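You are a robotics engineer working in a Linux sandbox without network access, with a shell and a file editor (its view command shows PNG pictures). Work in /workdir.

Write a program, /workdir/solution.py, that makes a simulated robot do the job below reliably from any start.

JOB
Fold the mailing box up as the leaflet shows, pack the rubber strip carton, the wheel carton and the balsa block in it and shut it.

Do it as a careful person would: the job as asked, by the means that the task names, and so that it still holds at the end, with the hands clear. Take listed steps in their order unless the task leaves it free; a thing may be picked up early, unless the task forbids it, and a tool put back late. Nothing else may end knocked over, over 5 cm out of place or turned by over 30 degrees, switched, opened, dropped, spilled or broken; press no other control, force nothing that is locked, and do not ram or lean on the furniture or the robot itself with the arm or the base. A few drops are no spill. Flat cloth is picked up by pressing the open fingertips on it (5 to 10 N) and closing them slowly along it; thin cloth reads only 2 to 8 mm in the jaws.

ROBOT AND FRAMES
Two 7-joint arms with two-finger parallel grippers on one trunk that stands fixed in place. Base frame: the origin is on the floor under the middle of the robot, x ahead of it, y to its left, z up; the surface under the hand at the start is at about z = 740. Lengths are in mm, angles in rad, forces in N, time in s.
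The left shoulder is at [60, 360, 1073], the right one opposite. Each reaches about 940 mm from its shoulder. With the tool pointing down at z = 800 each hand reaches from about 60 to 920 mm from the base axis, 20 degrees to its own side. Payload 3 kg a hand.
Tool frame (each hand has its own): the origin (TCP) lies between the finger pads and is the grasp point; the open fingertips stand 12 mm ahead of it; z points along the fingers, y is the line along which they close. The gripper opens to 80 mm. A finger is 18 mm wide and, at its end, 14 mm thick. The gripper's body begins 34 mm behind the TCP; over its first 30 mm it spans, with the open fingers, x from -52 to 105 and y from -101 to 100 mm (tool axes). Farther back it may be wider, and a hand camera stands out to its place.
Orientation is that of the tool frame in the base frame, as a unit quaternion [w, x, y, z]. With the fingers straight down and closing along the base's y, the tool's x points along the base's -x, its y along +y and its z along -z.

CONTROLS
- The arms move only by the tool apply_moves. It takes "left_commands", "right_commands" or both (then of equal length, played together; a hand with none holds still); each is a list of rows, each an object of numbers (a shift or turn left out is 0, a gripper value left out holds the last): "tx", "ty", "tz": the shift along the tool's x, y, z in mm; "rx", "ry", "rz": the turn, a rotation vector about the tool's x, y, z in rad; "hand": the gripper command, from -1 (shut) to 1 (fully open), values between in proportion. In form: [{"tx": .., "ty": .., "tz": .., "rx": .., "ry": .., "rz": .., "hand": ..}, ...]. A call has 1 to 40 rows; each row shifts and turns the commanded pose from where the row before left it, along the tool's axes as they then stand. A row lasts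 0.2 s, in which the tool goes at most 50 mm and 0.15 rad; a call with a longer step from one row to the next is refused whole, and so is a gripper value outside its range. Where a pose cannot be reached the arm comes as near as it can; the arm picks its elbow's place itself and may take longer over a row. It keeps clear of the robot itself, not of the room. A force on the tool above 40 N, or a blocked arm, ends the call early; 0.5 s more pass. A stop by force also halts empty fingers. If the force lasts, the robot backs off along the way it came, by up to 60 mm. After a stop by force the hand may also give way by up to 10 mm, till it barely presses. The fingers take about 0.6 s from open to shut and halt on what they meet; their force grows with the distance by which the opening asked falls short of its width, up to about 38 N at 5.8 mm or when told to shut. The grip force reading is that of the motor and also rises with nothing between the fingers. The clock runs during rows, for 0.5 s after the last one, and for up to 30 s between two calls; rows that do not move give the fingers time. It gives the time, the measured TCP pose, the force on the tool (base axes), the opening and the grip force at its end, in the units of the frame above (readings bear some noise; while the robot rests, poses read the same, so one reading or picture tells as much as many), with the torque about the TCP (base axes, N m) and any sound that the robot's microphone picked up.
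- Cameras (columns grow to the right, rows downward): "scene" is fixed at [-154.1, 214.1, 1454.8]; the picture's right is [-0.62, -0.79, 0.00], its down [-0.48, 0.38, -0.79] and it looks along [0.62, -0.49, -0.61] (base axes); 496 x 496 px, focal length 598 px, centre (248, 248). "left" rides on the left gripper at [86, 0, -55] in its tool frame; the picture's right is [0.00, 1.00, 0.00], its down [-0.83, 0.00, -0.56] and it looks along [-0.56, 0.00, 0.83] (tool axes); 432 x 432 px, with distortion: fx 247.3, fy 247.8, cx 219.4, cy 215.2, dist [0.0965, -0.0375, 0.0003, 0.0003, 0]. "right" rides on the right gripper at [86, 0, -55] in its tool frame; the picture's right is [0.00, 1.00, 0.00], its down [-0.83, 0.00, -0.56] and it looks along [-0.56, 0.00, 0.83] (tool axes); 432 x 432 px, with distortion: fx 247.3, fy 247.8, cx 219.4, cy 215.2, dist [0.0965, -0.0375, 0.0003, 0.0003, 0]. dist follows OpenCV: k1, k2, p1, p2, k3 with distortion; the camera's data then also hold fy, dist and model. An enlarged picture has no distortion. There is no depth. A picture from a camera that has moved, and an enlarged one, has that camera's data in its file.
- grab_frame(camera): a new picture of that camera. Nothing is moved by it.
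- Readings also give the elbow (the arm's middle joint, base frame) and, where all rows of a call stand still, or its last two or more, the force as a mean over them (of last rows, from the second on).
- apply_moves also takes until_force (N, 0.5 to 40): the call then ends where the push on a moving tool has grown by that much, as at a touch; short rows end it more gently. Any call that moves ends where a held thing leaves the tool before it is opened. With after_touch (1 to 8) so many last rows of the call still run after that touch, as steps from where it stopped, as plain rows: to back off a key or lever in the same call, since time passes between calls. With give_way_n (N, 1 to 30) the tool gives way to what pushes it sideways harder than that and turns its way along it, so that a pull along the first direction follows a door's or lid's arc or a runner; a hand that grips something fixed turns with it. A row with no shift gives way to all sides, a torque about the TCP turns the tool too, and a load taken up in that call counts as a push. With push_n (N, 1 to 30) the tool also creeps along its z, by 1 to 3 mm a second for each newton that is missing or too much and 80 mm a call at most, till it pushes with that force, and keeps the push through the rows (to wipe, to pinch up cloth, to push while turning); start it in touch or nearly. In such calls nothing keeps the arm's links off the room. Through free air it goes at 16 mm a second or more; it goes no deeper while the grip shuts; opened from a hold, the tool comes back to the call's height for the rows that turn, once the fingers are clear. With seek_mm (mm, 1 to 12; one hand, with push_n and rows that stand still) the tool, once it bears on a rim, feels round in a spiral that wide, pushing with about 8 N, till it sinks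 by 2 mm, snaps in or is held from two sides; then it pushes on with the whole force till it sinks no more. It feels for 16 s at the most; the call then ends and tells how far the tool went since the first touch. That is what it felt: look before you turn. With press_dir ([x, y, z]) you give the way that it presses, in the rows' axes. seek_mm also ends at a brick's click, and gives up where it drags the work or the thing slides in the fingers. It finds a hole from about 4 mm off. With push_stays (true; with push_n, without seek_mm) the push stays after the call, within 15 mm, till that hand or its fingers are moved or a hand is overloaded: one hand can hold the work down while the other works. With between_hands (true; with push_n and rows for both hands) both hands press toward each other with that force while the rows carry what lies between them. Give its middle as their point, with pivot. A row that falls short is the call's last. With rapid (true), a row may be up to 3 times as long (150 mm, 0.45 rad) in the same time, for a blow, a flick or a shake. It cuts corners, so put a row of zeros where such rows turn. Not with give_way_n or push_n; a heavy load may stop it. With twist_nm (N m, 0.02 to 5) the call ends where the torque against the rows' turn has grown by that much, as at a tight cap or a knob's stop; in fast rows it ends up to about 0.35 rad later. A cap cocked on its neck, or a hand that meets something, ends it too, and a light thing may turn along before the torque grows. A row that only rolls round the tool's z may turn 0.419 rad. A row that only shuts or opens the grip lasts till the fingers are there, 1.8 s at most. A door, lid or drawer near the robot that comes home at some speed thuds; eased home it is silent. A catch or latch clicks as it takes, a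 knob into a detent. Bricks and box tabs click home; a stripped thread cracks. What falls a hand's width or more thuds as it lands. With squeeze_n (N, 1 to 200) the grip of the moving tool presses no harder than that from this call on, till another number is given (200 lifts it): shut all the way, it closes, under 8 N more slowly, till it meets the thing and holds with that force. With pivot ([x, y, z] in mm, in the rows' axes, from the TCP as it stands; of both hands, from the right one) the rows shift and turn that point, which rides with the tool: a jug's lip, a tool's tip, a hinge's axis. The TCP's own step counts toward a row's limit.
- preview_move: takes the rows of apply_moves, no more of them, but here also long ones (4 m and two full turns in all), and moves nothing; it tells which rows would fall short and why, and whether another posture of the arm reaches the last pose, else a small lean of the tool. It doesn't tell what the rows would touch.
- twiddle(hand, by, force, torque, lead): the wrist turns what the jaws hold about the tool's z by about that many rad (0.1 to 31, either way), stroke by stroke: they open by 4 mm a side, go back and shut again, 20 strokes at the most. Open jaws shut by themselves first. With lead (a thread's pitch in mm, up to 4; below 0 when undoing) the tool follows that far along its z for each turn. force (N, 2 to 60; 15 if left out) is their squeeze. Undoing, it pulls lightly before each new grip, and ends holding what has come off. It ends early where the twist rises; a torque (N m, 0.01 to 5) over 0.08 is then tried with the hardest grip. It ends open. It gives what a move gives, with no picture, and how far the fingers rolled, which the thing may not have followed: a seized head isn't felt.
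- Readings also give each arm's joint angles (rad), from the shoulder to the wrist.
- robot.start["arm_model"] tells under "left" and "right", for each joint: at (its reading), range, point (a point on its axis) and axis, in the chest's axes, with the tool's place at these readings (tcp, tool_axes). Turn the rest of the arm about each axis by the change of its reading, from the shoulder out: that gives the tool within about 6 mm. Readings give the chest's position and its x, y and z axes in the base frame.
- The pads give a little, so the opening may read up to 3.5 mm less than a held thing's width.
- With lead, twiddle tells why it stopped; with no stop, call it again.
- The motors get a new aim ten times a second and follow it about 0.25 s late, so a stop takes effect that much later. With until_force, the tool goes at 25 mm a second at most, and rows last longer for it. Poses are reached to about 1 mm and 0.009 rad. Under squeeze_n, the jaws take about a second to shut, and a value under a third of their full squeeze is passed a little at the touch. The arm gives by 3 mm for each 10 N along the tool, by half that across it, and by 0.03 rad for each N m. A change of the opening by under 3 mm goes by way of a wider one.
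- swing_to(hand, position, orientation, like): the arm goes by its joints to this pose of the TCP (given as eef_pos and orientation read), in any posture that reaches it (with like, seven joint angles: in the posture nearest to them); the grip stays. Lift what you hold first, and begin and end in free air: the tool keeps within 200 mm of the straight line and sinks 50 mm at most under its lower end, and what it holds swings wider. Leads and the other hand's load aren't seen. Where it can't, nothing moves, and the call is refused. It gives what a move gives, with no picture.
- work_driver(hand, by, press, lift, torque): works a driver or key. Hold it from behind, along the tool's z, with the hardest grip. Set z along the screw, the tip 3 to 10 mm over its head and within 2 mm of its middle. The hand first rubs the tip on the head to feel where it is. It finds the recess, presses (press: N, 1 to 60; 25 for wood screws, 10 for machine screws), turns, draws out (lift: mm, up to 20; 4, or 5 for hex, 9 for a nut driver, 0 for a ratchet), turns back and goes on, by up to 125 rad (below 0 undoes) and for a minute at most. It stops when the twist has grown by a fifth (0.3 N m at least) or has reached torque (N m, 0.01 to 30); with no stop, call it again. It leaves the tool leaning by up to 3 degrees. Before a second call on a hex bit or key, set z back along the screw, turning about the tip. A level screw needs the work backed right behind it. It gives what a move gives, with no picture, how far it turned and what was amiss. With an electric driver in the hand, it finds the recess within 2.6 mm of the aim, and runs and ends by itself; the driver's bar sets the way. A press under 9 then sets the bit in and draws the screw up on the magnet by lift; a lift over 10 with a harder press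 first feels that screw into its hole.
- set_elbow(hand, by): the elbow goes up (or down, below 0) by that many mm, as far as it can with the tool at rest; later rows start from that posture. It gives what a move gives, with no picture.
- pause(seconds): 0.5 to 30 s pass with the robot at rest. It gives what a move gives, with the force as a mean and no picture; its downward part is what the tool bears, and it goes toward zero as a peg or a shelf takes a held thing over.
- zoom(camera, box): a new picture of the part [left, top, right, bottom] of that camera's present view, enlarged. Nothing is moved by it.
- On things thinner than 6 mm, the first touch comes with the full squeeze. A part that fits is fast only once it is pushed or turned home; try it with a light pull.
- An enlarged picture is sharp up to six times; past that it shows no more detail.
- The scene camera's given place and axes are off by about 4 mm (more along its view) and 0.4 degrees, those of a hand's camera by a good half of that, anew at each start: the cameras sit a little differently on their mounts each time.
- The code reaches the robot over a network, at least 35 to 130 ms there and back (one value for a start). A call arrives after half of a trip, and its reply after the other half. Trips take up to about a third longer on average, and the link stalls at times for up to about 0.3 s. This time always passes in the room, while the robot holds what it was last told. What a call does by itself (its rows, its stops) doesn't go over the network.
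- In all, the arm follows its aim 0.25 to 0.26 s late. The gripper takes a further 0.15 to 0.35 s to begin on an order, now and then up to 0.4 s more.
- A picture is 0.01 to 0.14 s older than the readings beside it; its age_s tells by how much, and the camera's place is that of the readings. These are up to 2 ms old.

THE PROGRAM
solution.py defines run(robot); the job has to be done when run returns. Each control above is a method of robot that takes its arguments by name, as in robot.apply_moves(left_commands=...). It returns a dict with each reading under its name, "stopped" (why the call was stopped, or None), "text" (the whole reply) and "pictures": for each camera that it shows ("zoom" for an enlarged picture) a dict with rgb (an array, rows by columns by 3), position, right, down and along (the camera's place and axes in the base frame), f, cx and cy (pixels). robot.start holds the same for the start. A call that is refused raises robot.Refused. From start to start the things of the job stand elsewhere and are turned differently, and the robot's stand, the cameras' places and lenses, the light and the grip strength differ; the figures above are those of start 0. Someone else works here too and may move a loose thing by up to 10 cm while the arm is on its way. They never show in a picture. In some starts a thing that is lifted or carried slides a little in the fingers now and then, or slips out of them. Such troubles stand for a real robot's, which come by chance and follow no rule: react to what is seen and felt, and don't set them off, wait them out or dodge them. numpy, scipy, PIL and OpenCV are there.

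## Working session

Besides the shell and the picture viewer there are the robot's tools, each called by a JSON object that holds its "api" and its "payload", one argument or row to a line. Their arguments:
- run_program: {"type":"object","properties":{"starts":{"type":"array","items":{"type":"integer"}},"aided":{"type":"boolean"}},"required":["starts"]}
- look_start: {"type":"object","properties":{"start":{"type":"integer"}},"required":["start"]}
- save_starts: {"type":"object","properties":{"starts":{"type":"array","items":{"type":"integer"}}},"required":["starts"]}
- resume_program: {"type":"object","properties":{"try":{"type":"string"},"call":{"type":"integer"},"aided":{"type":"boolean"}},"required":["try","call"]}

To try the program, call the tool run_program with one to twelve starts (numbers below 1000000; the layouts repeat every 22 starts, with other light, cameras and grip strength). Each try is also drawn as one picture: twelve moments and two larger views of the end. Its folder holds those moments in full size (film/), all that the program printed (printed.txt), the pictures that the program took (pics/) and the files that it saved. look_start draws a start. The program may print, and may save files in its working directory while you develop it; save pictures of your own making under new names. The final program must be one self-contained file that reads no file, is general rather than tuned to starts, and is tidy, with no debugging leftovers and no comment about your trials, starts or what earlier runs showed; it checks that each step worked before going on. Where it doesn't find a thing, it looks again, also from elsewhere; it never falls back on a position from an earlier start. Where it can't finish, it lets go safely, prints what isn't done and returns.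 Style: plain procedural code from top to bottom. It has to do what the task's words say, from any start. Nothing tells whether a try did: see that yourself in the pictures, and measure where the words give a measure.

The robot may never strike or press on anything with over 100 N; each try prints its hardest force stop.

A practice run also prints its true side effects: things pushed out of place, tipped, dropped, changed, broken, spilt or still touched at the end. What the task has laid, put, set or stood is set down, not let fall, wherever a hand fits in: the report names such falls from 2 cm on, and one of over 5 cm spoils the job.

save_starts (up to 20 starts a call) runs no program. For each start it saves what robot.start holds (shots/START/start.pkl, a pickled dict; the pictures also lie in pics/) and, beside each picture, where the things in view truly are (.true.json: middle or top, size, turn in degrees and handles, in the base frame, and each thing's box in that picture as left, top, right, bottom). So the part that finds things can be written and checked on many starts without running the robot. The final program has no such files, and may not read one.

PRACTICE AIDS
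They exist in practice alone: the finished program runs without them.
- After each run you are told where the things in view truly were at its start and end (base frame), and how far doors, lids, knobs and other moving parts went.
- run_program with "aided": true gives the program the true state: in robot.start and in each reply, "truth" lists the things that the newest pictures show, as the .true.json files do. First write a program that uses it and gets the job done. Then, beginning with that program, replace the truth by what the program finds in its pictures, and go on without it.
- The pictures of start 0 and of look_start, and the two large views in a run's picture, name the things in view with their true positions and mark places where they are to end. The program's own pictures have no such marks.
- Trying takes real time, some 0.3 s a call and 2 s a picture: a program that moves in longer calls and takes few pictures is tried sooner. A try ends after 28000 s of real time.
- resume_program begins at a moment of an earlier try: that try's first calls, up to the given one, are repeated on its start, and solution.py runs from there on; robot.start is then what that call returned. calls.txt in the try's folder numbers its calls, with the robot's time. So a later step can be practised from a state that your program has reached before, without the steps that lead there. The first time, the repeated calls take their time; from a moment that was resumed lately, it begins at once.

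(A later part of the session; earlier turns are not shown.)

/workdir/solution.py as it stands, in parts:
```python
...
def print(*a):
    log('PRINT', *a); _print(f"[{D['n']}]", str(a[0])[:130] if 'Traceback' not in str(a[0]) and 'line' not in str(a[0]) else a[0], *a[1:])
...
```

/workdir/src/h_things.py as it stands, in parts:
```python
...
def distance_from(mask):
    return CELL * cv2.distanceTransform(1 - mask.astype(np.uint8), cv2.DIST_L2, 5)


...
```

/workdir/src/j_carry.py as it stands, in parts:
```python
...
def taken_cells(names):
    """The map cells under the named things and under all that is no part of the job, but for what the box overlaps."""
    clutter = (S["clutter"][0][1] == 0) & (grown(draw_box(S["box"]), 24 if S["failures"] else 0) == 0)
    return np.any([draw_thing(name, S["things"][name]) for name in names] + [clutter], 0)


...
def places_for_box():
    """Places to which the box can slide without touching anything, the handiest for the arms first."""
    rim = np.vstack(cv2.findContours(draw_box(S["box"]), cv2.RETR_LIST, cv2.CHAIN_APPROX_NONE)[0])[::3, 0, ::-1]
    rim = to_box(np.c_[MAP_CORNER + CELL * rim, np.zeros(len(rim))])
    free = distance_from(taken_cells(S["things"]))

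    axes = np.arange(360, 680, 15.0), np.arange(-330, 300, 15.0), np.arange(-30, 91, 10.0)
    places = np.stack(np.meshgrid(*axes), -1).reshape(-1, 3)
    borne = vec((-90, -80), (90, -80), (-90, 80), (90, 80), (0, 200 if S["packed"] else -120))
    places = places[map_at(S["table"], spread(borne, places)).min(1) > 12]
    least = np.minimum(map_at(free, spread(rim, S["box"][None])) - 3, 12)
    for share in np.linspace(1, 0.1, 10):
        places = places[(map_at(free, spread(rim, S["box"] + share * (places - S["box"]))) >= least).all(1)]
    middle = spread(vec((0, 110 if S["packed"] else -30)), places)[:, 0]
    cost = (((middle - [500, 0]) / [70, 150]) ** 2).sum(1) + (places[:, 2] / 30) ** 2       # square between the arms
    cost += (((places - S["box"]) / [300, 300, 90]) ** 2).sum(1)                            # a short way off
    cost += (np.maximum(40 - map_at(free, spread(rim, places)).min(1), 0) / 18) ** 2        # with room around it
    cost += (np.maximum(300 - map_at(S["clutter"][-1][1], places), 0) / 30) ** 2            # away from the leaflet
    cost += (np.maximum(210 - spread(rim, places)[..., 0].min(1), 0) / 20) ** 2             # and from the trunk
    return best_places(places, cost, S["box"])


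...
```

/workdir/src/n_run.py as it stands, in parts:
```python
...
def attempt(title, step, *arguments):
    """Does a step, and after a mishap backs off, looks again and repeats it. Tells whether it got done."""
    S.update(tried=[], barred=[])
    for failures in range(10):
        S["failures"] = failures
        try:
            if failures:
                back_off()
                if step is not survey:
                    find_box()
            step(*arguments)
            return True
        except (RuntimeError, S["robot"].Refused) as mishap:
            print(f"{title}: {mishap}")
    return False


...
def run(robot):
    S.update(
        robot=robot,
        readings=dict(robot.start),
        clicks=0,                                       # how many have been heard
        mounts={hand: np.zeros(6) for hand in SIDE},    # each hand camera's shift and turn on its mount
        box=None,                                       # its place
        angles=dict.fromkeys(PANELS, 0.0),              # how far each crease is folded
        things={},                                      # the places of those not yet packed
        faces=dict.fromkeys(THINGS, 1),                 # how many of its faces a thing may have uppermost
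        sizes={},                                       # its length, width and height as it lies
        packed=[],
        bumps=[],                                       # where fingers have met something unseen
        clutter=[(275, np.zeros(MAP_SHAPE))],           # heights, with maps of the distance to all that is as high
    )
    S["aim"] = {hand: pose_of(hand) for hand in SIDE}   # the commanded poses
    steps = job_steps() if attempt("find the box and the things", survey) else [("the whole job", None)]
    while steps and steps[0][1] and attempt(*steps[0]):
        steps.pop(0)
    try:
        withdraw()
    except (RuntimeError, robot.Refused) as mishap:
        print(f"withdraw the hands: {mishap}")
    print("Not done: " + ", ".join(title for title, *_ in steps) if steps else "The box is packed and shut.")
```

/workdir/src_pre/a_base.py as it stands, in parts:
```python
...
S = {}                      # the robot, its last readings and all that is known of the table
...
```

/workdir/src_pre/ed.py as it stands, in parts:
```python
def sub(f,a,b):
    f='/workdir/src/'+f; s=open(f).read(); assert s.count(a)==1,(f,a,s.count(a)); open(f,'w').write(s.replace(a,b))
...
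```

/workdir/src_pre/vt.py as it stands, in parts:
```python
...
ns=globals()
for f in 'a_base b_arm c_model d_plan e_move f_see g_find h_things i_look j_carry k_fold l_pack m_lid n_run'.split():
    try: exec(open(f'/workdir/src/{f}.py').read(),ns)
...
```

```bash
cd /workdir/src; python3 - <<'E'
exec(open('ed.py').read())
sub('n_run.py','except (RuntimeError, S["robot"].Refused) as mishap:','except (RuntimeError, ValueError, S["robot"].Refused) as mishap:')
sub('n_run.py','except (RuntimeError, robot.Refused) as mishap:','except (RuntimeError, ValueError, robot.Refused) as mishap:')
sub('j_carry.py','''    free = distance_from(taken_cells(S["things"]))

''','''    free = distance_from(taken_cells(S["things"]))
''')
import re
for f in 'b_arm c_model d_plan e_move f_see g_find h_things i_look j_carry k_fold l_pack m_lid n_run'.split():
    s=open(f+'.py').read(); open(f+'.py','w').write('\n\n'+s.strip('\n')+'\n')
s=open('a_base.py').read(); open('a_base.py','w').write(s.rstrip('\n')+'\n')
E
./mk a_base.py b_arm.py c_model.py d_plan.py e_move.py f_see.py g_find.py h_things.py i_look.py j_carry.py k_fold.py l_pack.py m_lid.py n_run.py
cd /workdir; wc solution.py; python3 -m pyflakes solution.py 2>&1 | head; python3 -m pycodestyle --max-line-length=120 solution.py 2>&1 | head; awk 'length>120' solution.py | wc -l
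python3 - <<'E'
import ast,re
s=open('/workdir/solution.py').read(); t=ast.parse(s)
names=[n.name for n in t.body if isinstance(n,ast.FunctionDef)]+[x.id for n in t.body if isinstance(n,ast.Assign) for x in n.targets if isinstance(x,ast.Name)]
print([n for n in names if len(re.findall(r'\b'+n+r'\b',s))<2], len(names)-len(set(names)))
print(re.findall(r'\n{4,}',s))
# undefined names
import builtins,symtable
def walk(tb,glob):
    for sy in tb.get_symbols():
        if sy.is_global() and sy.is_referenced() and sy.get_name() not in glob and not hasattr(builtins,sy.get_name()): print('undefined',sy.get_name(),tb.get_name())
        if tb.get_type()=='function' and sy.is_local() and sy.is_assigned() and not sy.is_referenced() and sy.get_name()!='_' and not any(sy.get_name() in [x.get_name() for x in c.get_symbols()] for c in tb.get_children()): print('unused',sy.get_name(),tb.get_name())
    for c in tb.get_children(): walk(c,glob)
top=symtable.symtable(s,'s','exec'); walk(top,{x.get_name() for x in top.get_symbols() if x.is_assigned() or x.is_imported() or x.is_namespace()})
E
cd src; cat dry.sh; timeout 500 sh dry.sh "44" "50" 2>&1 | tail -20
```

```text
 1804 11864 91010 solution.py
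python3.13: No module named pyflakes
python3.13: No module named pycodestyle
0
['run'] 0
[]
unused hands go
unused direction box_edges
unused edges fit_box
unused mounts misses
unused colours shares_of
unused around match_thing
unused aside look_from
unused bite raise_edge
unused height raise_edge
unused free pack_options
unused ahead tip_options
unused edge tip_options
unused bite raise_lid
cd /workdir/src; export OMP_NUM_THREADS=1 OPENBLAS_NUM_THREADS=1; (python3 dry.py $1 > /tmp/d1.txt 2>&1 &  python3 dry.py $2 > /tmp/d2.txt 2>&1; wait); cat /tmp/d1.txt /tmp/d2.txt

== 44 [ 507. -232.   -5.] ls l90@62 r-90@-52 | 
    carry l -1 [ 420. -255.   10.] rs l90@62 r-90@-52 | 
    carry l -1 [ 450. -240.   30.] lfe r0 l90@148 | rfe r180 l90@148 | lbe l-90 r-90@-60 | rbe l90 r-90@-60 | fw r180@-25 l90@50 | ru | wh | ba | 
    carry l -1 [ 420. -270.  -10.] lw r-90@181 l90@255 | 
    carry l -1 [ 420. -285.   10.] rw r-90@181 l90@245 | cf l0@58 r180@185 | sl l90@125 r-90@25 | 18 s

== 50 [ 459. -314.    6.] ls l90@62 r-90@-52 | rs r180@-62 l90@58 | 
    carry l -1 [ 510. -330.   20.] lfe r-90 l90@148 | 
    carry l -1 [ 405. -330.   10.] rfe r-90 l90@148 | 
    carry r 1 [ 450. -330.   20.] lbe l-90 r-90@-60 | rbe l90 r-90@-60 | 
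    carry r 1 [ 465. -330.   40.] fw r180@-25 l90@50 | ru | wh | ba | 
    carry r 1 [ 435. -330.    0.] lw l90@243 r-90@152 | rw l90@243 r-90@152 | 
    carry r 1 [ 585. -285.   90.] cf l0@58 r180@185 | 
    carry r 1 [ 420. -330.   10.] sl l90@-125 r-90@-25 | 26 s
```

{"api": "run_program", "payload": {
  "starts": [100,101,102,103,104,105,106,107,108,109,110,111]
}}

```text
start 100: the program ran to its end; ended at 907 s after 483 calls; force stops 0; side effects: none; picture: runs/081_start100/film.png
truly, at the start (base frame, mm): mailing box middle [489.0, -255.0, 741.0], turned 20.0 degrees; rubber strip carton middle [512.0, -609.0, 754.0], turned 177.0 degrees; mailing box inside top [488.0, -254.0, 743.0], turned 20.0 degrees; wheel carton middle [618.0, -506.0, 753.0], turned 86.0 degrees; balsa block middle [342.0, -562.0, 752.0], turned -109.0 degrees; mailing box right lid wing middle [522.0, -29.0, 741.0], turned to 0.0 degrees (shut 90.0, open 0.0); mailing box lid middle [420.0, -69.0, 741.0], turned to 0.0 degrees (shut 90.0, open 0.0); mailing box back wall middle [454.0, -160.0, 741.0], turned to -0.0 degrees (shut 90.0, open 0.0); mailing box right back ear middle [565.0, -119.0, 741.0], turned to 0.0 degrees (shut 90.0, open 0.0); mailing box lid flap middle [388.0, 17.0, 741.0], turned to 0.0 degrees (shut 90.0, open 0.0); mailing box left lid wing middle [317.0, -104.0, 741.0], turned to 0.0 degrees (shut 90.0, open 0.0); mailing box right side middle [601.0, -214.0, 741.0], turned to 0.0 degrees (shut 90.0, open 0.0); mailing box left back ear middle [342.0, -201.0, 741.0], turned to 0.0 degrees (shut 90.0, open 0.0); mailing box left front ear middle [413.0, -394.0, 741.0], turned to -0.0 degrees (shut 90.0, open 0.0); mailing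 box inner wall middle [542.0, -399.0, 741.0], turned to 0.0 degrees (shut 90.0, open 0.0); mailing box wall top middle [533.0, -375.0, 741.0], turned to -0.0 degrees (shut 90.0, open 0.0)
truly, at the end (base frame, mm): mailing box middle [418.0, -265.0, 741.0], turned -15.0 degrees; mailing box inside top [418.0, -263.0, 743.0], turned -15.0 degrees; polishing cloth middle [393.0, -761.0, 754.0], its own corners [[282.0, -688.0, 755.0], [308.0, -775.0, 741.0], [508.0, -782.0, 741.0], [452.0, -673.0, 741.0]], 38% lying open; mailing box wall top middle [398.0, -339.0, 787.0], turned to 81.8 degrees (shut 90.0, open 0.0); mailing box front wall middle [397.0, -342.0, 764.0], turned to 89.4 degrees (shut 90.0, open 0.0); mailing box inner wall middle [399.0, -335.0, 765.0], turned to 97.2 degrees (shut 90.0, open 0.0); fuselage middle [643.0, 350.0, 797.0], turned -90.0 degrees; mailing box lid flap middle [400.0, -330.0, 763.0], turned to 85.0 degrees (shut 90.0, open 0.0)
truly, parts that move: mailing box right lid wing turns from 90 (shut) to 0 (open) degrees: 0 at the start, 0 to 164.3 on the way, 97 at the end; mailing box lid turns from 90 (shut) to 0 (open) degrees: 0 at the start, -0.2 to 94.6 on the way, 94.6 at the end; mailing box back wall turns from 90 (shut) to 0 (open) degrees: -0 at the start, -0.2 to 87.4 on the way, 87.3 at the end; mailing box right back ear turns from 90 (shut) to 0 (open) degrees: 0 at the start, -13.6 to 160.4 on the way, 89.5 at the end; mailing box lid flap turns from 90 (shut) to 0 (open) degrees: 0 at the start, 0 to 99.8 on the way, 85 at the end; mailing box left lid wing turns from 90 (shut) to 0 (open) degrees: 0 at the start, 0 to 166.2 on the way, 97.4 at the end; mailing box right side turns from 90 (shut) to 0 (open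) degrees: 0 at the start, 0 to 141 on the way, 89.5 at the end; mailing box left back ear turns from 90 (shut) to 0 (open) degrees: 0 at the start, -8.3 to 159.9 on the way, 89.4 at the end
The box is packed and shut.

start 101: the program ran to its end; ended at 846 s after 462 calls; force stops 0; side effects: none; picture: runs/081_start101/film.png
truly, at the start (base frame, mm): mailing box middle [544.0, 217.0, 741.0], turned 75.0 degrees; rubber strip carton middle [865.0, 116.0, 754.0], turned 153.0 degrees; mailing box inside top [543.0, 217.0, 743.0], turned 75.0 degrees; wheel carton middle [782.0, 15.0, 753.0], turned 27.0 degrees; balsa block middle [706.0, -98.0, 752.0], turned 28.0 degrees; mailing box right side middle [575.0, 332.0, 741.0], turned to 0.0 degrees (shut 90.0, open 0.0); mailing box right back ear middle [477.0, 358.0, 741.0], turned to 0.0 degrees (shut 90.0, open 0.0); mailing box back wall middle [446.0, 243.0, 741.0], turned to -0.0 degrees (shut 90.0, open 0.0); mailing box right front ear middle [676.0, 305.0, 741.0], turned to -0.0 degrees (shut 90.0, open 0.0); box leaflet middle [759.0, 470.0, 873.0], turned -50.0 degrees; mailing box front wall middle [643.0, 191.0, 741.0], turned to -0.0 degrees (shut 90.0, open 0.0); mailing box right lid wing middle [378.0, 374.0, 741.0], turned to 0.0 degrees (shut 90.0, open 0.0); mailing box wall top middle [668.0, 184.0, 741.0], turned to -0.0 degrees (shut 90.0, open 0.0); mailing box lid middle [353.0, 268.0, 741.0], turned to -0.0 degrees (shut 90.0, open 0.0); mailing box inner wall middle [692.0, 178.0, 741.0], turned to 0.0 degrees (shut 90.0, open 0.0); mailing box left side middle [514.0, 102.0, 741.0], turned to 0.0 degrees (shut 90.0, open 0.0)
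truly, at the end (base frame, mm): mailing box middle [576.0, 72.0, 741.0], turned 39.0 degrees; mailing box inside top [575.0, 74.0, 743.0], turned 39.0 degrees; tail fin middle [444.0, 676.0, 770.0], turned -45.0 degrees; wing strut middle [415.0, 698.0, 775.0], turned -45.0 degrees; propeller unit middle [326.0, 609.0, 771.0], turned -45.0 degrees; wing strut middle [390.0, 723.0, 775.0], turned -45.0 degrees; thumb nut middle [391.0, 634.0, 751.0], turned 135.0 degrees; wing pylon middle [351.0, 674.0, 756.0], turned -45.0 degrees; fuselage middle [278.0, 773.0, 797.0], turned -45.0 degrees
truly, parts that move: mailing box right side turns from 90 (shut) to 0 (open) degrees: 0 at the start, 0 to 143.1 on the way, 90.1 at the end; mailing box right back ear turns from 90 (shut) to 0 (open) degrees: 0 at the start, -19.9 to 158 on the way, 89.4 at the end; mailing box back wall turns from 90 (shut) to 0 (open) degrees: -0 at the start, -0.3 to 87.5 on the way, 87.4 at the end; mailing box right front ear turns from 90 (shut) to 0 (open) degrees: -0 at the start, -19.9 to 147.7 on the way, 89.6 at the end; mailing box front wall turns from 90 (shut) to 0 (open) degrees: -0 at the start, -0 to 90.6 on the way, 89.4 at the end; mailing box right lid wing turns from 90 (shut) to 0 (open) degrees: 0 at the start, 0 to 162.9 on the way, 96.4 at the end; mailing box wall top turns from 90 (shut) to 0 (open) degrees: -0 at the start, -0 to 98 on the way, 80.7 at the end; mailing box lid turns from 90 (shut) to 0 (open) degrees: -0 at the start, -0.2 to 95.2 on the way, 95.2 at the end
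crease the right wing: the box is not where it was
The box is packed and shut.

start 102: the program ran to its end; ended at 946 s after 500 calls; force stops 0; side effects: none; picture: runs/081_start102/film.png
truly, at the start (base frame, mm): mailing box middle [584.0, 175.0, 741.0], turned 35.0 degrees; rubber strip carton middle [860.0, 87.0, 754.0], turned 169.0 degrees; mailing box inside top [583.0, 176.0, 743.0], turned 35.0 degrees; wheel carton middle [805.0, -58.0, 753.0], turned -33.0 degrees; balsa block middle [741.0, -143.0, 752.0], turned -84.0 degrees; mailing box back wall middle [525.0, 258.0, 741.0], turned to -0.0 degrees (shut 90.0, open 0.0); mailing box left back ear middle [429.0, 188.0, 741.0], turned to 0.0 degrees (shut 90.0, open 0.0); mailing box lid middle [470.0, 336.0, 741.0], turned to 0.0 degrees (shut 90.0, open 0.0); mailing box left lid wing middle [379.0, 276.0, 741.0], turned to 0.0 degrees (shut 90.0, open 0.0); mailing box left side middle [487.0, 106.0, 741.0], turned to 0.0 degrees (shut 90.0, open 0.0); mailing box right back ear middle [623.0, 326.0, 741.0], turned to 0.0 degrees (shut 90.0, open 0.0); mailing box right lid wing middle [557.0, 402.0, 741.0], turned to 0.0 degrees (shut 90.0, open 0.0); mailing box lid flap middle [416.0, 412.0, 741.0], turned to 0.0 degrees (shut 90.0, open 0.0); mailing box right side middle [681.0, 243.0, 741.0], turned to 0.0 degrees (shut 90.0, open 0.0); mailing box front wall middle [643.0, 91.0, 741.0], turned to -0.0 degrees (shut 90.0, open 0.0); mailing box left front ear middle [547.0, 21.0, 741.0], turned to -0.0 degrees (shut 90.0, open 0.0)
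truly, at the end (base frame, mm): mailing box middle [580.0, 77.0, 741.0], turned 39.0 degrees; mailing box inside top [579.0, 79.0, 743.0], turned 39.0 degrees; tail fin middle [444.0, 676.0, 770.0], turned -45.0 degrees; wing strut middle [415.0, 698.0, 775.0], turned -45.0 degrees; propeller unit middle [326.0, 609.0, 771.0], turned -45.0 degrees; wing strut middle [390.0, 723.0, 775.0], turned -45.0 degrees; thumb nut middle [391.0, 634.0, 751.0], turned 135.0 degrees; wing pylon middle [351.0, 674.0, 756.0], turned -45.0 degrees; fuselage middle [278.0, 773.0, 797.0], turned -45.0 degrees
truly, parts that move: mailing box back wall turns from 90 (shut) to 0 (open) degrees: -0 at the start, -0.4 to 87.4 on the way, 87.3 at the end; mailing box left back ear turns from 90 (shut) to 0 (open) degrees: 0 at the start, -14.6 to 159.6 on the way, 89.4 at the end; mailing box lid turns from 90 (shut) to 0 (open) degrees: 0 at the start, -0.2 to 94.6 on the way, 94.6 at the end; mailing box left lid wing turns from 90 (shut) to 0 (open) degrees: 0 at the start, 0 to 165.1 on the way, 97.5 at the end; mailing box left side turns from 90 (shut) to 0 (open) degrees: 0 at the start, 0 to 141.5 on the way, 89.5 at the end; mailing box right back ear turns from 90 (shut) to 0 (open) degrees: 0 at the start, -11.4 to 159.7 on the way, 89.4 at the end; mailing box right lid wing turns from 90 (shut) to 0 (open) degrees: 0 at the start, 0 to 163 on the way, 96.4 at the end; mailing box lid flap turns from 90 (shut) to 0 (open) degrees: 0 at the start, 0 to 101.9 on the way, 85 at the end
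fold in the left back ear: no safe way for the arms
fold in the left back ear: no safe way for the arms
pack the rubber strip carton: the rubber strip carton is not between the fingers
pack the rubber strip carton: no safe way for the arms
pack the rubber strip carton: no safe way for the arms
The box is packed and shut.

start 103: the program ran to its end; ended at 894 s after 472 calls; force stops 0; side effects: none; picture: runs/081_start103/film.png
truly, at the start (base frame, mm): mailing box middle [576.0, 118.0, 741.0], turned 67.0 degrees; rubber strip carton middle [838.0, -14.0, 754.0], turned 171.0 degrees; mailing box inside top [574.0, 118.0, 743.0], turned 67.0 degrees; wheel carton middle [832.0, 123.0, 753.0], turned -59.0 degrees; balsa block middle [661.0, -175.0, 752.0], turned -10.0 degrees; mailing box right back ear middle [530.0, 267.0, 741.0], turned to 0.0 degrees (shut 90.0, open 0.0); mailing box right side middle [623.0, 227.0, 741.0], turned to 0.0 degrees (shut 90.0, open 0.0); mailing box right lid wing middle [434.0, 297.0, 741.0], turned to 0.0 degrees (shut 90.0, open 0.0); mailing box back wall middle [482.0, 158.0, 741.0], turned to -0.0 degrees (shut 90.0, open 0.0); mailing box left side middle [529.0, 8.0, 741.0], turned to 0.0 degrees (shut 90.0, open 0.0); mailing box left front ear middle [625.0, -33.0, 741.0], turned to -0.0 degrees (shut 90.0, open 0.0); mailing box lid middle [394.0, 196.0, 741.0], turned to 0.0 degrees (shut 90.0, open 0.0); mailing box right front ear middle [718.0, 186.0, 741.0], turned to -0.0 degrees (shut 90.0, open 0.0); mailing box left back ear middle [436.0, 48.0, 741.0], turned to 0.0 degrees (shut 90.0, open 0.0); box leaflet middle [855.0, 354.0, 873.0], turned -39.0 degrees; mailing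 box front wall middle [669.0, 78.0, 741.0], turned to -0.0 degrees (shut 90.0, open 0.0)
truly, at the end (base frame, mm): mailing box middle [607.0, -17.0, 741.0], turned 29.0 degrees; mailing box inside top [606.0, -16.0, 743.0], turned 29.0 degrees; wing strut middle [415.0, 627.0, 775.0], turned -45.0 degrees; tail fin middle [444.0, 605.0, 770.0], turned -45.0 degrees; wing strut middle [390.0, 653.0, 775.0], turned -45.0 degrees; thumb nut middle [391.0, 564.0, 751.0], turned 135.0 degrees; propeller unit middle [326.0, 538.0, 771.0], turned -45.0 degrees; wing pylon middle [351.0, 603.0, 756.0], turned -45.0 degrees; fuselage middle [278.0, 703.0, 797.0], turned -45.0 degrees
truly, parts that move: mailing box right back ear turns from 90 (shut) to 0 (open) degrees: 0 at the start, -22.2 to 161.3 on the way, 89.4 at the end; mailing box right side turns from 90 (shut) to 0 (open) degrees: 0 at the start, 0 to 144 on the way, 89.8 at the end; mailing box right lid wing turns from 90 (shut) to 0 (open) degrees: 0 at the start, 0 to 165.8 on the way, 98.2 at the end; mailing box back wall turns from 90 (shut) to 0 (open) degrees: -0 at the start, -0.4 to 87.4 on the way, 87.4 at the end; mailing box left side turns from 90 (shut) to 0 (open) degrees: 0 at the start, 0 to 141.8 on the way, 89.6 at the end; mailing box left front ear turns from 90 (shut) to 0 (open) degrees: -0 at the start, -16.3 to 150.2 on the way, 89.6 at the end; mailing box lid turns from 90 (shut) to 0 (open) degrees: 0 at the start, -0.2 to 95.2 on the way, 95.2 at the end; mailing box right front ear turns from 90 (shut) to 0 (open) degrees: -0 at the start, -22.3 to 150.5 on the way, 89.6 at the end
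The box is packed and shut.

start 104: the program ran to its end; ended at 838 s after 445 calls; force stops 0; side effects: none; picture: runs/081_start104/film.png
truly, at the start (base frame, mm): mailing box middle [522.0, 160.0, 741.0], turned 37.0 degrees; rubber strip carton middle [836.0, 184.0, 754.0], turned -172.0 degrees; mailing box inside top [521.0, 162.0, 743.0], turned 37.0 degrees; wheel carton middle [767.0, 80.0, 753.0], turned -11.0 degrees; balsa block middle [729.0, -66.0, 752.0], turned -156.0 degrees; mailing box back wall middle [460.0, 241.0, 741.0], turned to -0.0 degrees (shut 90.0, open 0.0); mailing box lid middle [401.0, 318.0, 741.0], turned to 0.0 degrees (shut 90.0, open 0.0); mailing box right back ear middle [555.0, 313.0, 741.0], turned to 0.0 degrees (shut 90.0, open 0.0); mailing box left back ear middle [366.0, 168.0, 741.0], turned to 0.0 degrees (shut 90.0, open 0.0); mailing box left front ear middle [491.0, 5.0, 741.0], turned to -0.0 degrees (shut 90.0, open 0.0); mailing box right lid wing middle [486.0, 386.0, 741.0], turned to 0.0 degrees (shut 90.0, open 0.0); mailing box left lid wing middle [313.0, 254.0, 741.0], turned to 0.0 degrees (shut 90.0, open 0.0); mailing box right side middle [617.0, 233.0, 741.0], turned to 0.0 degrees (shut 90.0, open 0.0); mailing box left side middle [427.0, 88.0, 741.0], turned to 0.0 degrees (shut 90.0, open 0.0); mailing box inner wall middle [615.0, 39.0, 741.0], turned to 0.0 degrees (shut 90.0, open 0.0); mailing box lid flap middle [345.0, 391.0, 741.0], turned to 0.0 degrees (shut 90.0, open 0.0)
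truly, at the end (base frame, mm): mailing box middle [593.0, 57.0, 741.0], turned 39.0 degrees; mailing box inside top [592.0, 58.0, 743.0], turned 39.0 degrees; tail fin middle [444.0, 676.0, 770.0], turned -45.0 degrees; wing strut middle [415.0, 698.0, 775.0], turned -45.0 degrees; propeller unit middle [326.0, 609.0, 771.0], turned -45.0 degrees; wing strut middle [390.0, 723.0, 775.0], turned -45.0 degrees; thumb nut middle [391.0, 634.0, 751.0], turned 135.0 degrees; wing pylon middle [351.0, 674.0, 756.0], turned -45.0 degrees; fuselage middle [278.0, 773.0, 797.0], turned -45.0 degrees; box leaflet middle [738.0, 488.0, 873.0], turned -27.0 degrees
truly, parts that move: mailing box back wall turns from 90 (shut) to 0 (open) degrees: -0 at the start, -0.1 to 87.4 on the way, 87.3 at the end; mailing box lid turns from 90 (shut) to 0 (open) degrees: 0 at the start, -0.2 to 94.6 on the way, 94.6 at the end; mailing box right back ear turns from 90 (shut) to 0 (open) degrees: 0 at the start, -18.1 to 158.6 on the way, 89.4 at the end; mailing box left back ear turns from 90 (shut) to 0 (open) degrees: 0 at the start, -14 to 162.6 on the way, 89.4 at the end; mailing box left front ear turns from 90 (shut) to 0 (open) degrees: -0 at the start, -14.1 to 151.7 on the way, 89.6 at the end; mailing box right lid wing turns from 90 (shut) to 0 (open) degrees: 0 at the start, 0 to 165.4 on the way, 97.8 at the end; mailing box left lid wing turns from 90 (shut) to 0 (open) degrees: 0 at the start, 0 to 163.2 on the way, 96.3 at the end; mailing box right side turns from 90 (shut) to 0 (open) degrees: 0 at the start, 0 to 142.5 on the way, 89.9 at the end
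The box is packed and shut.

start 105: the program ran to its end; ended at 1236 s after 450 calls; force stops 0; side effects: none; picture: runs/081_start105/film.png
truly, at the start (base frame, mm): mailing box middle [615.0, 152.0, 741.0], turned 84.0 degrees; rubber strip carton middle [898.0, 109.0, 754.0], turned 123.0 degrees; mailing box inside top [613.0, 152.0, 743.0], turned 84.0 degrees; wheel carton middle [690.0, -63.0, 753.0], turned -153.0 degrees; balsa block middle [818.0, -98.0, 752.0], turned -44.0 degrees; mailing box right back ear middle [528.0, 281.0, 741.0], turned to 0.0 degrees (shut 90.0, open 0.0); mailing box right side middle [628.0, 271.0, 741.0], turned to 0.0 degrees (shut 90.0, open 0.0); mailing box right lid wing middle [427.0, 283.0, 741.0], turned to 0.0 degrees (shut 90.0, open 0.0); mailing box back wall middle [514.0, 163.0, 741.0], turned to -0.0 degrees (shut 90.0, open 0.0); mailing box right front ear middle [732.0, 259.0, 741.0], turned to -0.0 degrees (shut 90.0, open 0.0); mailing box left back ear middle [501.0, 45.0, 741.0], turned to 0.0 degrees (shut 90.0, open 0.0); mailing box left side middle [602.0, 34.0, 741.0], turned to 0.0 degrees (shut 90.0, open 0.0); mailing box lid middle [418.0, 174.0, 741.0], turned to 0.0 degrees (shut 90.0, open 0.0); box leaflet middle [864.0, 345.0, 873.0], turned -45.0 degrees; mailing box front wall middle [716.0, 141.0, 741.0], turned to -0.0 degrees (shut 90.0, open 0.0); mailing box wall top middle [742.0, 138.0, 741.0], turned to -0.0 degrees (shut 90.0, open 0.0)
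truly, at the end (base frame, mm): mailing box middle [514.0, 104.0, 741.0], turned -9.0 degrees; rubber strip carton middle [514.0, 147.0, 757.0], turned 170.0 degrees; mailing box inside top [514.0, 105.0, 743.0], turned -9.0 degrees; wheel carton middle [125.0, 141.0, 59.0], turned -107.0 degrees; balsa block middle [818.0, -98.0, 752.0], turned -44.0 degrees; wing strut middle [415.0, 627.0, 775.0], turned -45.0 degrees; tail fin middle [444.0, 605.0, 770.0], turned -45.0 degrees; wing strut middle [390.0, 653.0, 775.0], turned -45.0 degrees; thumb nut middle [391.0, 564.0, 751.0], turned 135.0 degrees; propeller unit middle [326.0, 538.0, 771.0], turned -45.0 degrees; wing pylon middle [351.0, 603.0, 756.0], turned -45.0 degrees; fuselage middle [278.0, 703.0, 797.0], turned -45.0 degrees; mailing box lid flap middle [561.0, 390.0, 741.0], turned to 0.0 degrees (shut 90.0, open 0.0)
truly, parts that move: mailing box right back ear turns from 90 (shut) to 0 (open) degrees: 0 at the start, -18.9 to 161.3 on the way, 96.1 at the end; mailing box right side turns from 90 (shut) to 0 (open) degrees: 0 at the start, 0 to 142.8 on the way, 88.7 at the end; mailing box right lid wing turns from 90 (shut) to 0 (open) degrees: 0 at the start, 0 to 0.2 on the way, 0.2 at the end; mailing box back wall turns from 90 (shut) to 0 (open) degrees: -0 at the start, -0.1 to 0.2 on the way, 0 at the end; mailing box right front ear turns from 90 (shut) to 0 (open) degrees: -0 at the start, -18.9 to 151 on the way, 89.6 at the end; mailing box left back ear turns from 90 (shut) to 0 (open) degrees: 0 at the start, -13.1 to 161.6 on the way, 96 at the end; mailing box left side turns from 90 (shut) to 0 (open) degrees: 0 at the start, 0 to 140.7 on the way, 89.4 at the end; mailing box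 lid turns from 90 (shut) to 0 (open) degrees: 0 at the start, -0.2 to 0.1 on the way, -0 at the end
pack the wheel carton: the wheel carton is not to be seen
pack the wheel carton: the wheel carton is not to be seen
pack the wheel carton: the wheel carton is not to be seen
pack the wheel carton: the wheel carton is not to be seen
pack the wheel carton: the wheel carton is not to be seen
pack the wheel carton: the wheel carton is not to be seen
pack the wheel carton: the wheel carton is not to be seen
pack the wheel carton: the wheel carton is not to be seen
pack the wheel carton: the wheel carton is not to be seen
pack the wheel carton: the wheel carton is not to be seen
Not done: pack the wheel carton, pack the balsa block, crease the left wing, crease the right wing, crease the flap, shut the lid

start 106: the program ran to its end; ended at 970 s after 512 calls; force stops 2, the hardest at 40 N; side effects: none; picture: runs/081_start106/film.png
truly, at the start (base frame, mm): mailing box middle [481.0, -321.0, 741.0], turned -12.0 degrees; rubber strip carton middle [644.0, -500.0, 754.0], turned 96.0 degrees; mailing box inside top [481.0, -320.0, 743.0], turned -12.0 degrees; wheel carton middle [350.0, -563.0, 753.0], turned -170.0 degrees; balsa block middle [570.0, -578.0, 752.0], turned 75.0 degrees; mailing box inner wall middle [448.0, -471.0, 741.0], turned to 0.0 degrees (shut 90.0, open 0.0); mailing box wall top middle [454.0, -446.0, 741.0], turned to -0.0 degrees (shut 90.0, open 0.0); mailing box lid flap middle [543.0, -38.0, 741.0], turned to 0.0 degrees (shut 90.0, open 0.0); mailing box left lid wing middle [418.0, -101.0, 741.0], turned to 0.0 degrees (shut 90.0, open 0.0); mailing box lid middle [524.0, -128.0, 741.0], turned to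 0.0 degrees (shut 90.0, open 0.0); mailing box front wall middle [459.0, -421.0, 741.0], turned to -0.0 degrees (shut 90.0, open 0.0); mailing box left front ear middle [342.0, -398.0, 741.0], turned to -0.0 degrees (shut 90.0, open 0.0); mailing box back wall middle [503.0, -222.0, 741.0], turned to -0.0 degrees (shut 90.0, open 0.0); mailing box left back ear middle [387.0, -197.0, 741.0], turned to 0.0 degrees (shut 90.0, open 0.0); mailing box right front ear middle [575.0, -449.0, 741.0], turned to -0.0 degrees (shut 90.0, open 0.0); mailing box right lid wing middle [631.0, -148.0, 741.0], turned to 0.0 degrees (shut 90.0, open 0.0)
truly, at the end (base frame, mm): mailing box inside top [476.0, -262.0, 743.0], turned 4.0 degrees; polishing cloth middle [443.0, -761.0, 754.0], its own corners [[331.0, -688.0, 755.0], [358.0, -775.0, 741.0], [557.0, -782.0, 741.0], [502.0, -673.0, 741.0]], 38% lying open; mailing box wall top middle [482.0, -340.0, 787.0], turned to 81.5 degrees (shut 90.0, open 0.0); mailing box front wall middle [482.0, -343.0, 764.0], turned to 89.4 degrees (shut 90.0, open 0.0); mailing box inner wall middle [481.0, -336.0, 765.0], turned to 97.5 degrees (shut 90.0, open 0.0); mailing box lid flap middle [481.0, -331.0, 763.0], turned to 85.0 degrees (shut 90.0, open 0.0)
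truly, parts that move: mailing box inner wall turns from 90 (shut) to 0 (open) degrees: 0 at the start, -1.4 to 109.1 on the way, 97.5 at the end; mailing box wall top turns from 90 (shut) to 0 (open) degrees: -0 at the start, -0 to 97.9 on the way, 81.5 at the end; mailing box lid flap turns from 90 (shut) to 0 (open) degrees: 0 at the start, 0 to 103.7 on the way, 85 at the end; mailing box left lid wing turns from 90 (shut) to 0 (open) degrees: 0 at the start, 0 to 165.8 on the way, 98.2 at the end; mailing box lid turns from 90 (shut) to 0 (open) degrees: 0 at the start, -0.3 to 94.6 on the way, 94.6 at the end; mailing box front wall turns from 90 (shut) to 0 (open) degrees: -0 at the start, -0 to 90.6 on the way, 89.4 at the end; mailing box left front ear turns from 90 (shut) to 0 (open) degrees: -0 at the start, -22.9 to 149.3 on the way, 89.6 at the end; mailing box back wall turns from 90 (shut) to 0 (open) degrees: -0 at the start, -0.1 to 87.9 on the way, 87.3 at the end
fold up the left side: the left hand did not get through: stopped in row 2 (right hand): the force on the tool passed its limit at 40 N (the readings are from after the stop); the commanded pose is now the measured one
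fold up the left side: the left hand did not get through: stopped in row 2 (right hand): the force on the tool passed its limit at 40 N (the readings are from after the stop); the commanded pose is now the measured one
pack the wheel carton: the right hand did not get through: stopped in row 14 (right hand): the held thing left the tool; the commanded pose is now the measured one
pack the wheel carton: no safe way for the arms
pack the balsa block: the balsa block is not between the fingers
The box is packed and shut.

start 107: the program ran to its end; ended at 871 s after 471 calls; force stops 0; side effects: none; picture: runs/081_start107/film.png
truly, at the start (base frame, mm): mailing box middle [595.0, 86.0, 741.0], turned 78.0 degrees; rubber strip carton middle [860.0, 123.0, 754.0], turned 51.0 degrees; mailing box inside top [594.0, 86.0, 743.0], turned 78.0 degrees; wheel carton middle [892.0, -113.0, 753.0], turned -139.0 degrees; balsa block middle [807.0, -181.0, 752.0], turned 24.0 degrees; mailing box right side middle [621.0, 203.0, 741.0], turned to 0.0 degrees (shut 90.0, open 0.0); mailing box right back ear middle [522.0, 224.0, 741.0], turned to 0.0 degrees (shut 90.0, open 0.0); mailing box right front ear middle [722.0, 180.0, 741.0], turned to -0.0 degrees (shut 90.0, open 0.0); mailing box right lid wing middle [422.0, 235.0, 741.0], turned to 0.0 degrees (shut 90.0, open 0.0); mailing box back wall middle [496.0, 108.0, 741.0], turned to -0.0 degrees (shut 90.0, open 0.0); mailing box front wall middle [695.0, 65.0, 741.0], turned to -0.0 degrees (shut 90.0, open 0.0); mailing box left side middle [570.0, -30.0, 741.0], turned to 0.0 degrees (shut 90.0, open 0.0); mailing box lid middle [402.0, 128.0, 741.0], turned to -0.0 degrees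 (shut 90.0, open 0.0); mailing box wall top middle [720.0, 59.0, 741.0], turned to -0.0 degrees (shut 90.0, open 0.0); mailing box left back ear middle [471.0, -9.0, 741.0], turned to 0.0 degrees (shut 90.0, open 0.0); box leaflet middle [890.0, 335.0, 873.0], turned -47.0 degrees
truly, at the end (base frame, mm): mailing box inside top [581.0, 17.0, 743.0], turned 30.0 degrees; wing strut middle [450.0, 592.0, 775.0], turned -45.0 degrees; wing strut middle [425.0, 617.0, 775.0], turned -45.0 degrees; tail fin middle [480.0, 570.0, 770.0], turned -45.0 degrees; fuselage middle [314.0, 667.0, 797.0], turned -45.0 degrees; wing pylon middle [387.0, 568.0, 756.0], turned -45.0 degrees; propeller unit middle [361.0, 503.0, 771.0], turned -45.0 degrees; thumb nut middle [426.0, 528.0, 751.0], turned 135.0 degrees
truly, parts that move: mailing box right side turns from 90 (shut) to 0 (open) degrees: 0 at the start, 0 to 143.2 on the way, 89.5 at the end; mailing box right back ear turns from 90 (shut) to 0 (open) degrees: 0 at the start, -20.1 to 159.5 on the way, 89.5 at the end; mailing box right front ear turns from 90 (shut) to 0 (open) degrees: -0 at the start, -20.1 to 149.8 on the way, 89.6 at the end; mailing box right lid wing turns from 90 (shut) to 0 (open) degrees: 0 at the start, 0 to 165.4 on the way, 97.6 at the end; mailing box back wall turns from 90 (shut) to 0 (open) degrees: -0 at the start, -0.4 to 87.4 on the way, 87.3 at the end; mailing box front wall turns from 90 (shut) to 0 (open) degrees: -0 at the start, -0 to 90.6 on the way, 89.4 at the end; mailing box left side turns from 90 (shut) to 0 (open) degrees: 0 at the start, 0 to 141.4 on the way, 89.7 at the end; mailing box lid turns from 90 (shut) to 0 (open) degrees: -0 at the start, -0.2 to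 94.6 on the way, 94.6 at the end
The box is packed and shut.

start 108: the program ran to its end; ended at 829 s after 437 calls; force stops 0; side effects: none; picture: runs/081_start108/film.png
truly, at the start (base frame, mm): mailing box middle [564.0, -282.0, 741.0], turned 1.0 degrees; rubber strip carton middle [636.0, -536.0, 754.0], turned -111.0 degrees; mailing box inside top [564.0, -280.0, 743.0], turned 1.0 degrees; wheel carton middle [543.0, -567.0, 753.0], turned 154.0 degrees; balsa block middle [398.0, -425.0, 752.0], turned 125.0 degrees; mailing box left lid wing middle [451.0, -82.0, 741.0], turned to 0.0 degrees (shut 90.0, open 0.0); mailing box left front ear middle [446.0, -388.0, 741.0], turned to -0.0 degrees (shut 90.0, open 0.0); mailing box left back ear middle [443.0, -182.0, 741.0], turned to 0.0 degrees (shut 90.0, open 0.0); mailing box lid middle [560.0, -83.0, 741.0], turned to 0.0 degrees (shut 90.0, open 0.0); mailing box inner wall middle [566.0, -435.0, 741.0], turned to 0.0 degrees (shut 90.0, open 0.0); mailing box lid flap middle [559.0, 9.0, 741.0], turned to 0.0 degrees (shut 90.0, open 0.0); mailing box wall top middle [566.0, -409.0, 741.0], turned to -0.0 degrees (shut 90.0, open 0.0); mailing box front wall middle [565.0, -383.0, 741.0], turned to -0.0 degrees (shut 90.0, open 0.0); mailing box back wall middle [562.0, -180.0, 741.0], turned to -0.0 degrees (shut 90.0, open 0.0); polishing cloth middle [443.0, -761.0, 754.0], its own corners [[332.0, -688.0, 755.0], [358.0, -775.0, 741.0], [558.0, -782.0, 741.0], [502.0, -673.0, 741.0]], 38% lying open; mailing box left side middle [444.0, -284.0, 741.0], turned to 0.0 degrees (shut 90.0, open 0.0)
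truly, at the end (base frame, mm): mailing box inside top [481.0, -265.0, 743.0], turned 1.0 degrees; polishing cloth middle [443.0, -761.0, 754.0], its own corners [[332.0, -688.0, 755.0], [358.0, -775.0, 741.0], [558.0, -782.0, 741.0], [502.0, -673.0, 741.0]], 38% lying open; mailing box wall top middle [482.0, -343.0, 787.0], turned to 81.1 degrees (shut 90.0, open 0.0); mailing box front wall middle [482.0, -346.0, 764.0], turned to 89.4 degrees (shut 90.0, open 0.0); mailing box inner wall middle [482.0, -339.0, 765.0], turned to 97.8 degrees (shut 90.0, open 0.0); mailing box lid flap middle [482.0, -335.0, 763.0], turned to 85.0 degrees (shut 90.0, open 0.0)
truly, parts that move: mailing box left lid wing turns from 90 (shut) to 0 (open) degrees: 0 at the start, 0 to 166.5 on the way, 98.6 at the end; mailing box left front ear turns from 90 (shut) to 0 (open) degrees: -0 at the start, -14.5 to 150.7 on the way, 89.6 at the end; mailing box left back ear turns from 90 (shut) to 0 (open) degrees: 0 at the start, -14.5 to 161.4 on the way, 89.4 at the end; mailing box lid turns from 90 (shut) to 0 (open) degrees: 0 at the start, -0.2 to 94.6 on the way, 94.6 at the end; mailing box inner wall turns from 90 (shut) to 0 (open) degrees: 0 at the start, -1.4 to 103.6 on the way, 97.8 at the end; mailing box lid flap turns from 90 (shut) to 0 (open) degrees: 0 at the start, 0 to 106.1 on the way, 85 at the end; mailing box wall top turns from 90 (shut) to 0 (open) degrees: -0 at the start, -0 to 97.7 on the way, 81.1 at the end; mailing box front wall turns from 90 (shut) to 0 (open) degrees: -0 at the start, -0.1 to 90.6 on the way, 89.4 at the end
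The box is packed and shut.

start 109: the program ran to its end; ended at 897 s after 485 calls; force stops 1, the hardest at 40 N; side effects: none; picture: runs/081_start109/film.png
truly, at the start (base frame, mm): mailing box middle [531.0, 131.0, 741.0], turned 30.0 degrees; rubber strip carton middle [876.0, 113.0, 754.0], turned -149.0 degrees; mailing box inside top [530.0, 132.0, 743.0], turned 30.0 degrees; wheel carton middle [803.0, -33.0, 753.0], turned 125.0 degrees; balsa block middle [746.0, -63.0, 752.0], turned 138.0 degrees; mailing box lid middle [432.0, 303.0, 741.0], turned to 0.0 degrees (shut 90.0, open 0.0); mailing box back wall middle [480.0, 219.0, 741.0], turned to -0.0 degrees (shut 90.0, open 0.0); mailing box left lid wing middle [336.0, 251.0, 741.0], turned to 0.0 degrees (shut 90.0, open 0.0); mailing box right lid wing middle [525.0, 360.0, 741.0], turned to 0.0 degrees (shut 90.0, open 0.0); mailing box lid flap middle [386.0, 382.0, 741.0], turned to 0.0 degrees (shut 90.0, open 0.0); mailing box left back ear middle [378.0, 159.0, 741.0], turned to 0.0 degrees (shut 90.0, open 0.0); mailing box right back ear middle [584.0, 278.0, 741.0], turned to 0.0 degrees (shut 90.0, open 0.0); mailing box left side middle [428.0, 71.0, 741.0], turned to 0.0 degrees (shut 90.0, open 0.0); mailing box right side middle [634.0, 190.0, 741.0], turned to 0.0 degrees (shut 90.0, open 0.0); mailing box left front ear middle [480.0, -19.0, 741.0], turned to -0.0 degrees (shut 90.0, open 0.0); mailing box inner wall middle [607.0, -2.0, 741.0], turned to 0.0 degrees (shut 90.0, open 0.0)
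truly, at the end (base frame, mm): mailing box middle [594.0, -25.0, 741.0], turned 37.0 degrees; mailing box inside top [593.0, -24.0, 743.0], turned 37.0 degrees; wing strut middle [415.0, 627.0, 775.0], turned -45.0 degrees; tail fin middle [444.0, 605.0, 770.0], turned -45.0 degrees; wing strut middle [390.0, 653.0, 775.0], turned -45.0 degrees; propeller unit middle [326.0, 538.0, 771.0], turned -45.0 degrees; thumb nut middle [391.0, 564.0, 751.0], turned 135.0 degrees; wing pylon middle [351.0, 603.0, 756.0], turned -45.0 degrees; fuselage middle [278.0, 703.0, 797.0], turned -45.0 degrees
truly, parts that move: mailing box lid turns from 90 (shut) to 0 (open) degrees: 0 at the start, -0.2 to 95.1 on the way, 95.1 at the end; mailing box back wall turns from 90 (shut) to 0 (open) degrees: -0 at the start, -0.2 to 87.4 on the way, 87.4 at the end; mailing box left lid wing turns from 90 (shut) to 0 (open) degrees: 0 at the start, 0 to 169.3 on the way, 100.5 at the end; mailing box right lid wing turns from 90 (shut) to 0 (open) degrees: 0 at the start, 0 to 168.4 on the way, 100 at the end; mailing box lid flap turns from 90 (shut) to 0 (open) degrees: 0 at the start, 0 to 103.2 on the way, 84.5 at the end; mailing box left back ear turns from 90 (shut) to 0 (open) degrees: 0 at the start, -18.5 to 159.3 on the way, 89.4 at the end; mailing box right back ear turns from 90 (shut) to 0 (open) degrees: 0 at the start, -13.8 to 161.8 on the way, 89.4 at the end; mailing box left side turns from 90 (shut) to 0 (open) degrees: 0 at the start, 0 to 142.6 on the way, 89.6 at the end
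crease the flap: the left hand did not get through: stopped in row 2 (left hand): the force on the tool passed its limit at 40 N (the readings are from after the stop); the commanded pose is now the measured one
The box is packed and shut.

start 110: the program ran to its end; ended at 927 s after 503 calls; force stops 1, the hardest at 40 N; side effects: none; picture: runs/081_start110/film.png
truly, at the start (base frame, mm): mailing box middle [507.0, -232.0, 741.0], turned -5.0 degrees; rubber strip carton middle [337.0, -560.0, 754.0], turned -128.0 degrees; mailing box inside top [507.0, -230.0, 743.0], turned -5.0 degrees; wheel carton middle [457.0, -584.0, 753.0], turned -27.0 degrees; balsa block middle [475.0, -472.0, 752.0], turned -179.0 degrees; mailing box back wall middle [516.0, -131.0, 741.0], turned to -0.0 degrees (shut 90.0, open 0.0); mailing box lid middle [524.0, -35.0, 741.0], turned to 0.0 degrees (shut 90.0, open 0.0); mailing box left back ear middle [397.0, -121.0, 741.0], turned to 0.0 degrees (shut 90.0, open 0.0); mailing box left lid wing middle [416.0, -22.0, 741.0], turned to 0.0 degrees (shut 90.0, open 0.0); mailing box lid flap middle [533.0, 57.0, 741.0], turned to 0.0 degrees (shut 90.0, open 0.0); mailing box left side middle [388.0, -221.0, 741.0], turned to 0.0 degrees (shut 90.0, open 0.0); mailing box right lid wing middle [633.0, -41.0, 741.0], turned to 0.0 degrees (shut 90.0, open 0.0); mailing box right back ear middle [634.0, -142.0, 741.0], turned to 0.0 degrees (shut 90.0, open 0.0); polishing cloth middle [393.0, -761.0, 754.0], its own corners [[282.0, -688.0, 755.0], [308.0, -775.0, 741.0], [508.0, -782.0, 741.0], [452.0, -673.0, 741.0]], 38% lying open; mailing box inner wall middle [493.0, -385.0, 741.0],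 turned to 0.0 degrees (shut 90.0, open 0.0); mailing box right side middle [626.0, -243.0, 741.0], turned to 0.0 degrees (shut 90.0, open 0.0)
truly, at the end (base frame, mm): mailing box inside top [403.0, -252.0, 743.0], turned 7.0 degrees; polishing cloth middle [393.0, -761.0, 754.0], its own corners [[282.0, -688.0, 755.0], [308.0, -775.0, 741.0], [508.0, -782.0, 741.0], [452.0, -673.0, 741.0]], 38% lying open; mailing box wall top middle [413.0, -329.0, 787.0], turned to 80.7 degrees (shut 90.0, open 0.0); fuselage middle [643.0, 350.0, 797.0], turned -90.0 degrees; mailing box front wall middle [414.0, -332.0, 764.0], turned to 89.4 degrees (shut 90.0, open 0.0); mailing box inner wall middle [413.0, -325.0, 766.0], turned to 98.3 degrees (shut 90.0, open 0.0)
truly, parts that move: mailing box back wall turns from 90 (shut) to 0 (open) degrees: -0 at the start, -0.3 to 87.4 on the way, 87.3 at the end; mailing box lid turns from 90 (shut) to 0 (open) degrees: 0 at the start, -0.2 to 94.6 on the way, 94.6 at the end; mailing box left back ear turns from 90 (shut) to 0 (open) degrees: 0 at the start, -16.8 to 159.2 on the way, 89.4 at the end; mailing box left lid wing turns from 90 (shut) to 0 (open) degrees: 0 at the start, 0 to 166 on the way, 98.6 at the end; mailing box lid flap turns from 90 (shut) to 0 (open) degrees: 0 at the start, 0 to 103.3 on the way, 85 at the end; mailing box left side turns from 90 (shut) to 0 (open) degrees: 0 at the start, 0 to 142 on the way, 89.7 at the end; mailing box right lid wing turns from 90 (shut) to 0 (open) degrees: 0 at the start, 0 to 164.7 on the way, 97.3 at the end; mailing box right back ear turns from 90 (shut) to 0 (open) degrees: 0 at the start, -15.8 to 160.6 on the way, 89.6 at the end
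fold up the left side: the left hand did not get through: stopped in row 2 (right hand): the force on the tool passed its limit at 40 N (the readings are from after the stop); the commanded pose is now the measured one
The box is packed and shut.

start 111: the program ran to its end; ended at 840 s after 466 calls; force stops 0; side effects: none; picture: runs/081_start111/film.png
truly, at the start (base frame, mm): mailing box middle [621.0, 83.0, 741.0], turned 15.0 degrees; rubber strip carton middle [818.0, -62.0, 754.0], turned 15.0 degrees; mailing box inside top [620.0, 85.0, 743.0], turned 15.0 degrees; wheel carton middle [897.0, -212.0, 753.0], turned -26.0 degrees; balsa block middle [766.0, -232.0, 752.0], turned 70.0 degrees; mailing box back wall middle [594.0, 182.0, 741.0], turned to -0.0 degrees (shut 90.0, open 0.0); mailing box right back ear middle [708.0, 213.0, 741.0], turned to 0.0 degrees (shut 90.0, open 0.0); mailing box right side middle [736.0, 115.0, 741.0], turned to 0.0 degrees (shut 90.0, open 0.0); mailing box lid middle [568.0, 275.0, 741.0], turned to 0.0 degrees (shut 90.0, open 0.0); mailing box right lid wing middle [672.0, 306.0, 741.0], turned to 0.0 degrees (shut 90.0, open 0.0); box leaflet middle [812.0, 371.0, 873.0], turned -50.0 degrees; mailing box left back ear middle [479.0, 149.0, 741.0], turned to 0.0 degrees (shut 90.0, open 0.0); mailing box front wall middle [648.0, -15.0, 741.0], turned to -0.0 degrees (shut 90.0, open 0.0); mailing box right front ear middle [763.0, 15.0, 741.0], turned to -0.0 degrees (shut 90.0, open 0.0); mailing box left side middle [506.0, 52.0, 741.0], turned to 0.0 degrees (shut 90.0, open 0.0); mailing box left lid wing middle [462.0, 248.0, 741.0], turned to 0.0 degrees (shut 90.0,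 open 0.0)
truly, at the end (base frame, mm): mailing box inside top [593.0, 1.0, 743.0], turned 29.0 degrees; fuselage middle [349.0, 632.0, 797.0], turned -45.0 degrees; wing strut middle [460.0, 582.0, 775.0], turned -45.0 degrees; wing strut middle [486.0, 556.0, 775.0], turned -45.0 degrees; tail fin middle [515.0, 535.0, 770.0], turned -45.0 degrees; wing pylon middle [422.0, 532.0, 756.0], turned -45.0 degrees; propeller unit middle [397.0, 467.0, 771.0], turned -45.0 degrees; thumb nut middle [462.0, 493.0, 751.0], turned 135.0 degrees
truly, parts that move: mailing box back wall turns from 90 (shut) to 0 (open) degrees: -0 at the start, -0.1 to 87.5 on the way, 87.4 at the end; mailing box right back ear turns from 90 (shut) to 0 (open) degrees: 0 at the start, -6.8 to 160.3 on the way, 89.4 at the end; mailing box right side turns from 90 (shut) to 0 (open) degrees: 0 at the start, 0 to 137.7 on the way, 89.6 at the end; mailing box lid turns from 90 (shut) to 0 (open) degrees: 0 at the start, -0.2 to 95.2 on the way, 95.2 at the end; mailing box right lid wing turns from 90 (shut) to 0 (open) degrees: 0 at the start, 0 to 164.3 on the way, 97.2 at the end; mailing box left back ear turns from 90 (shut) to 0 (open) degrees: 0 at the start, -16.8 to 162 on the way, 89.4 at the end; mailing box front wall turns from 90 (shut) to 0 (open) degrees: -0 at the start, -0 to 90.7 on the way, 89.4 at the end; mailing box right front ear turns from 90 (shut) to 0 (open) degrees: -0 at the start, -6.8 to 148.4 on the way, 89.6 at the end
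The box is packed and shut.
```

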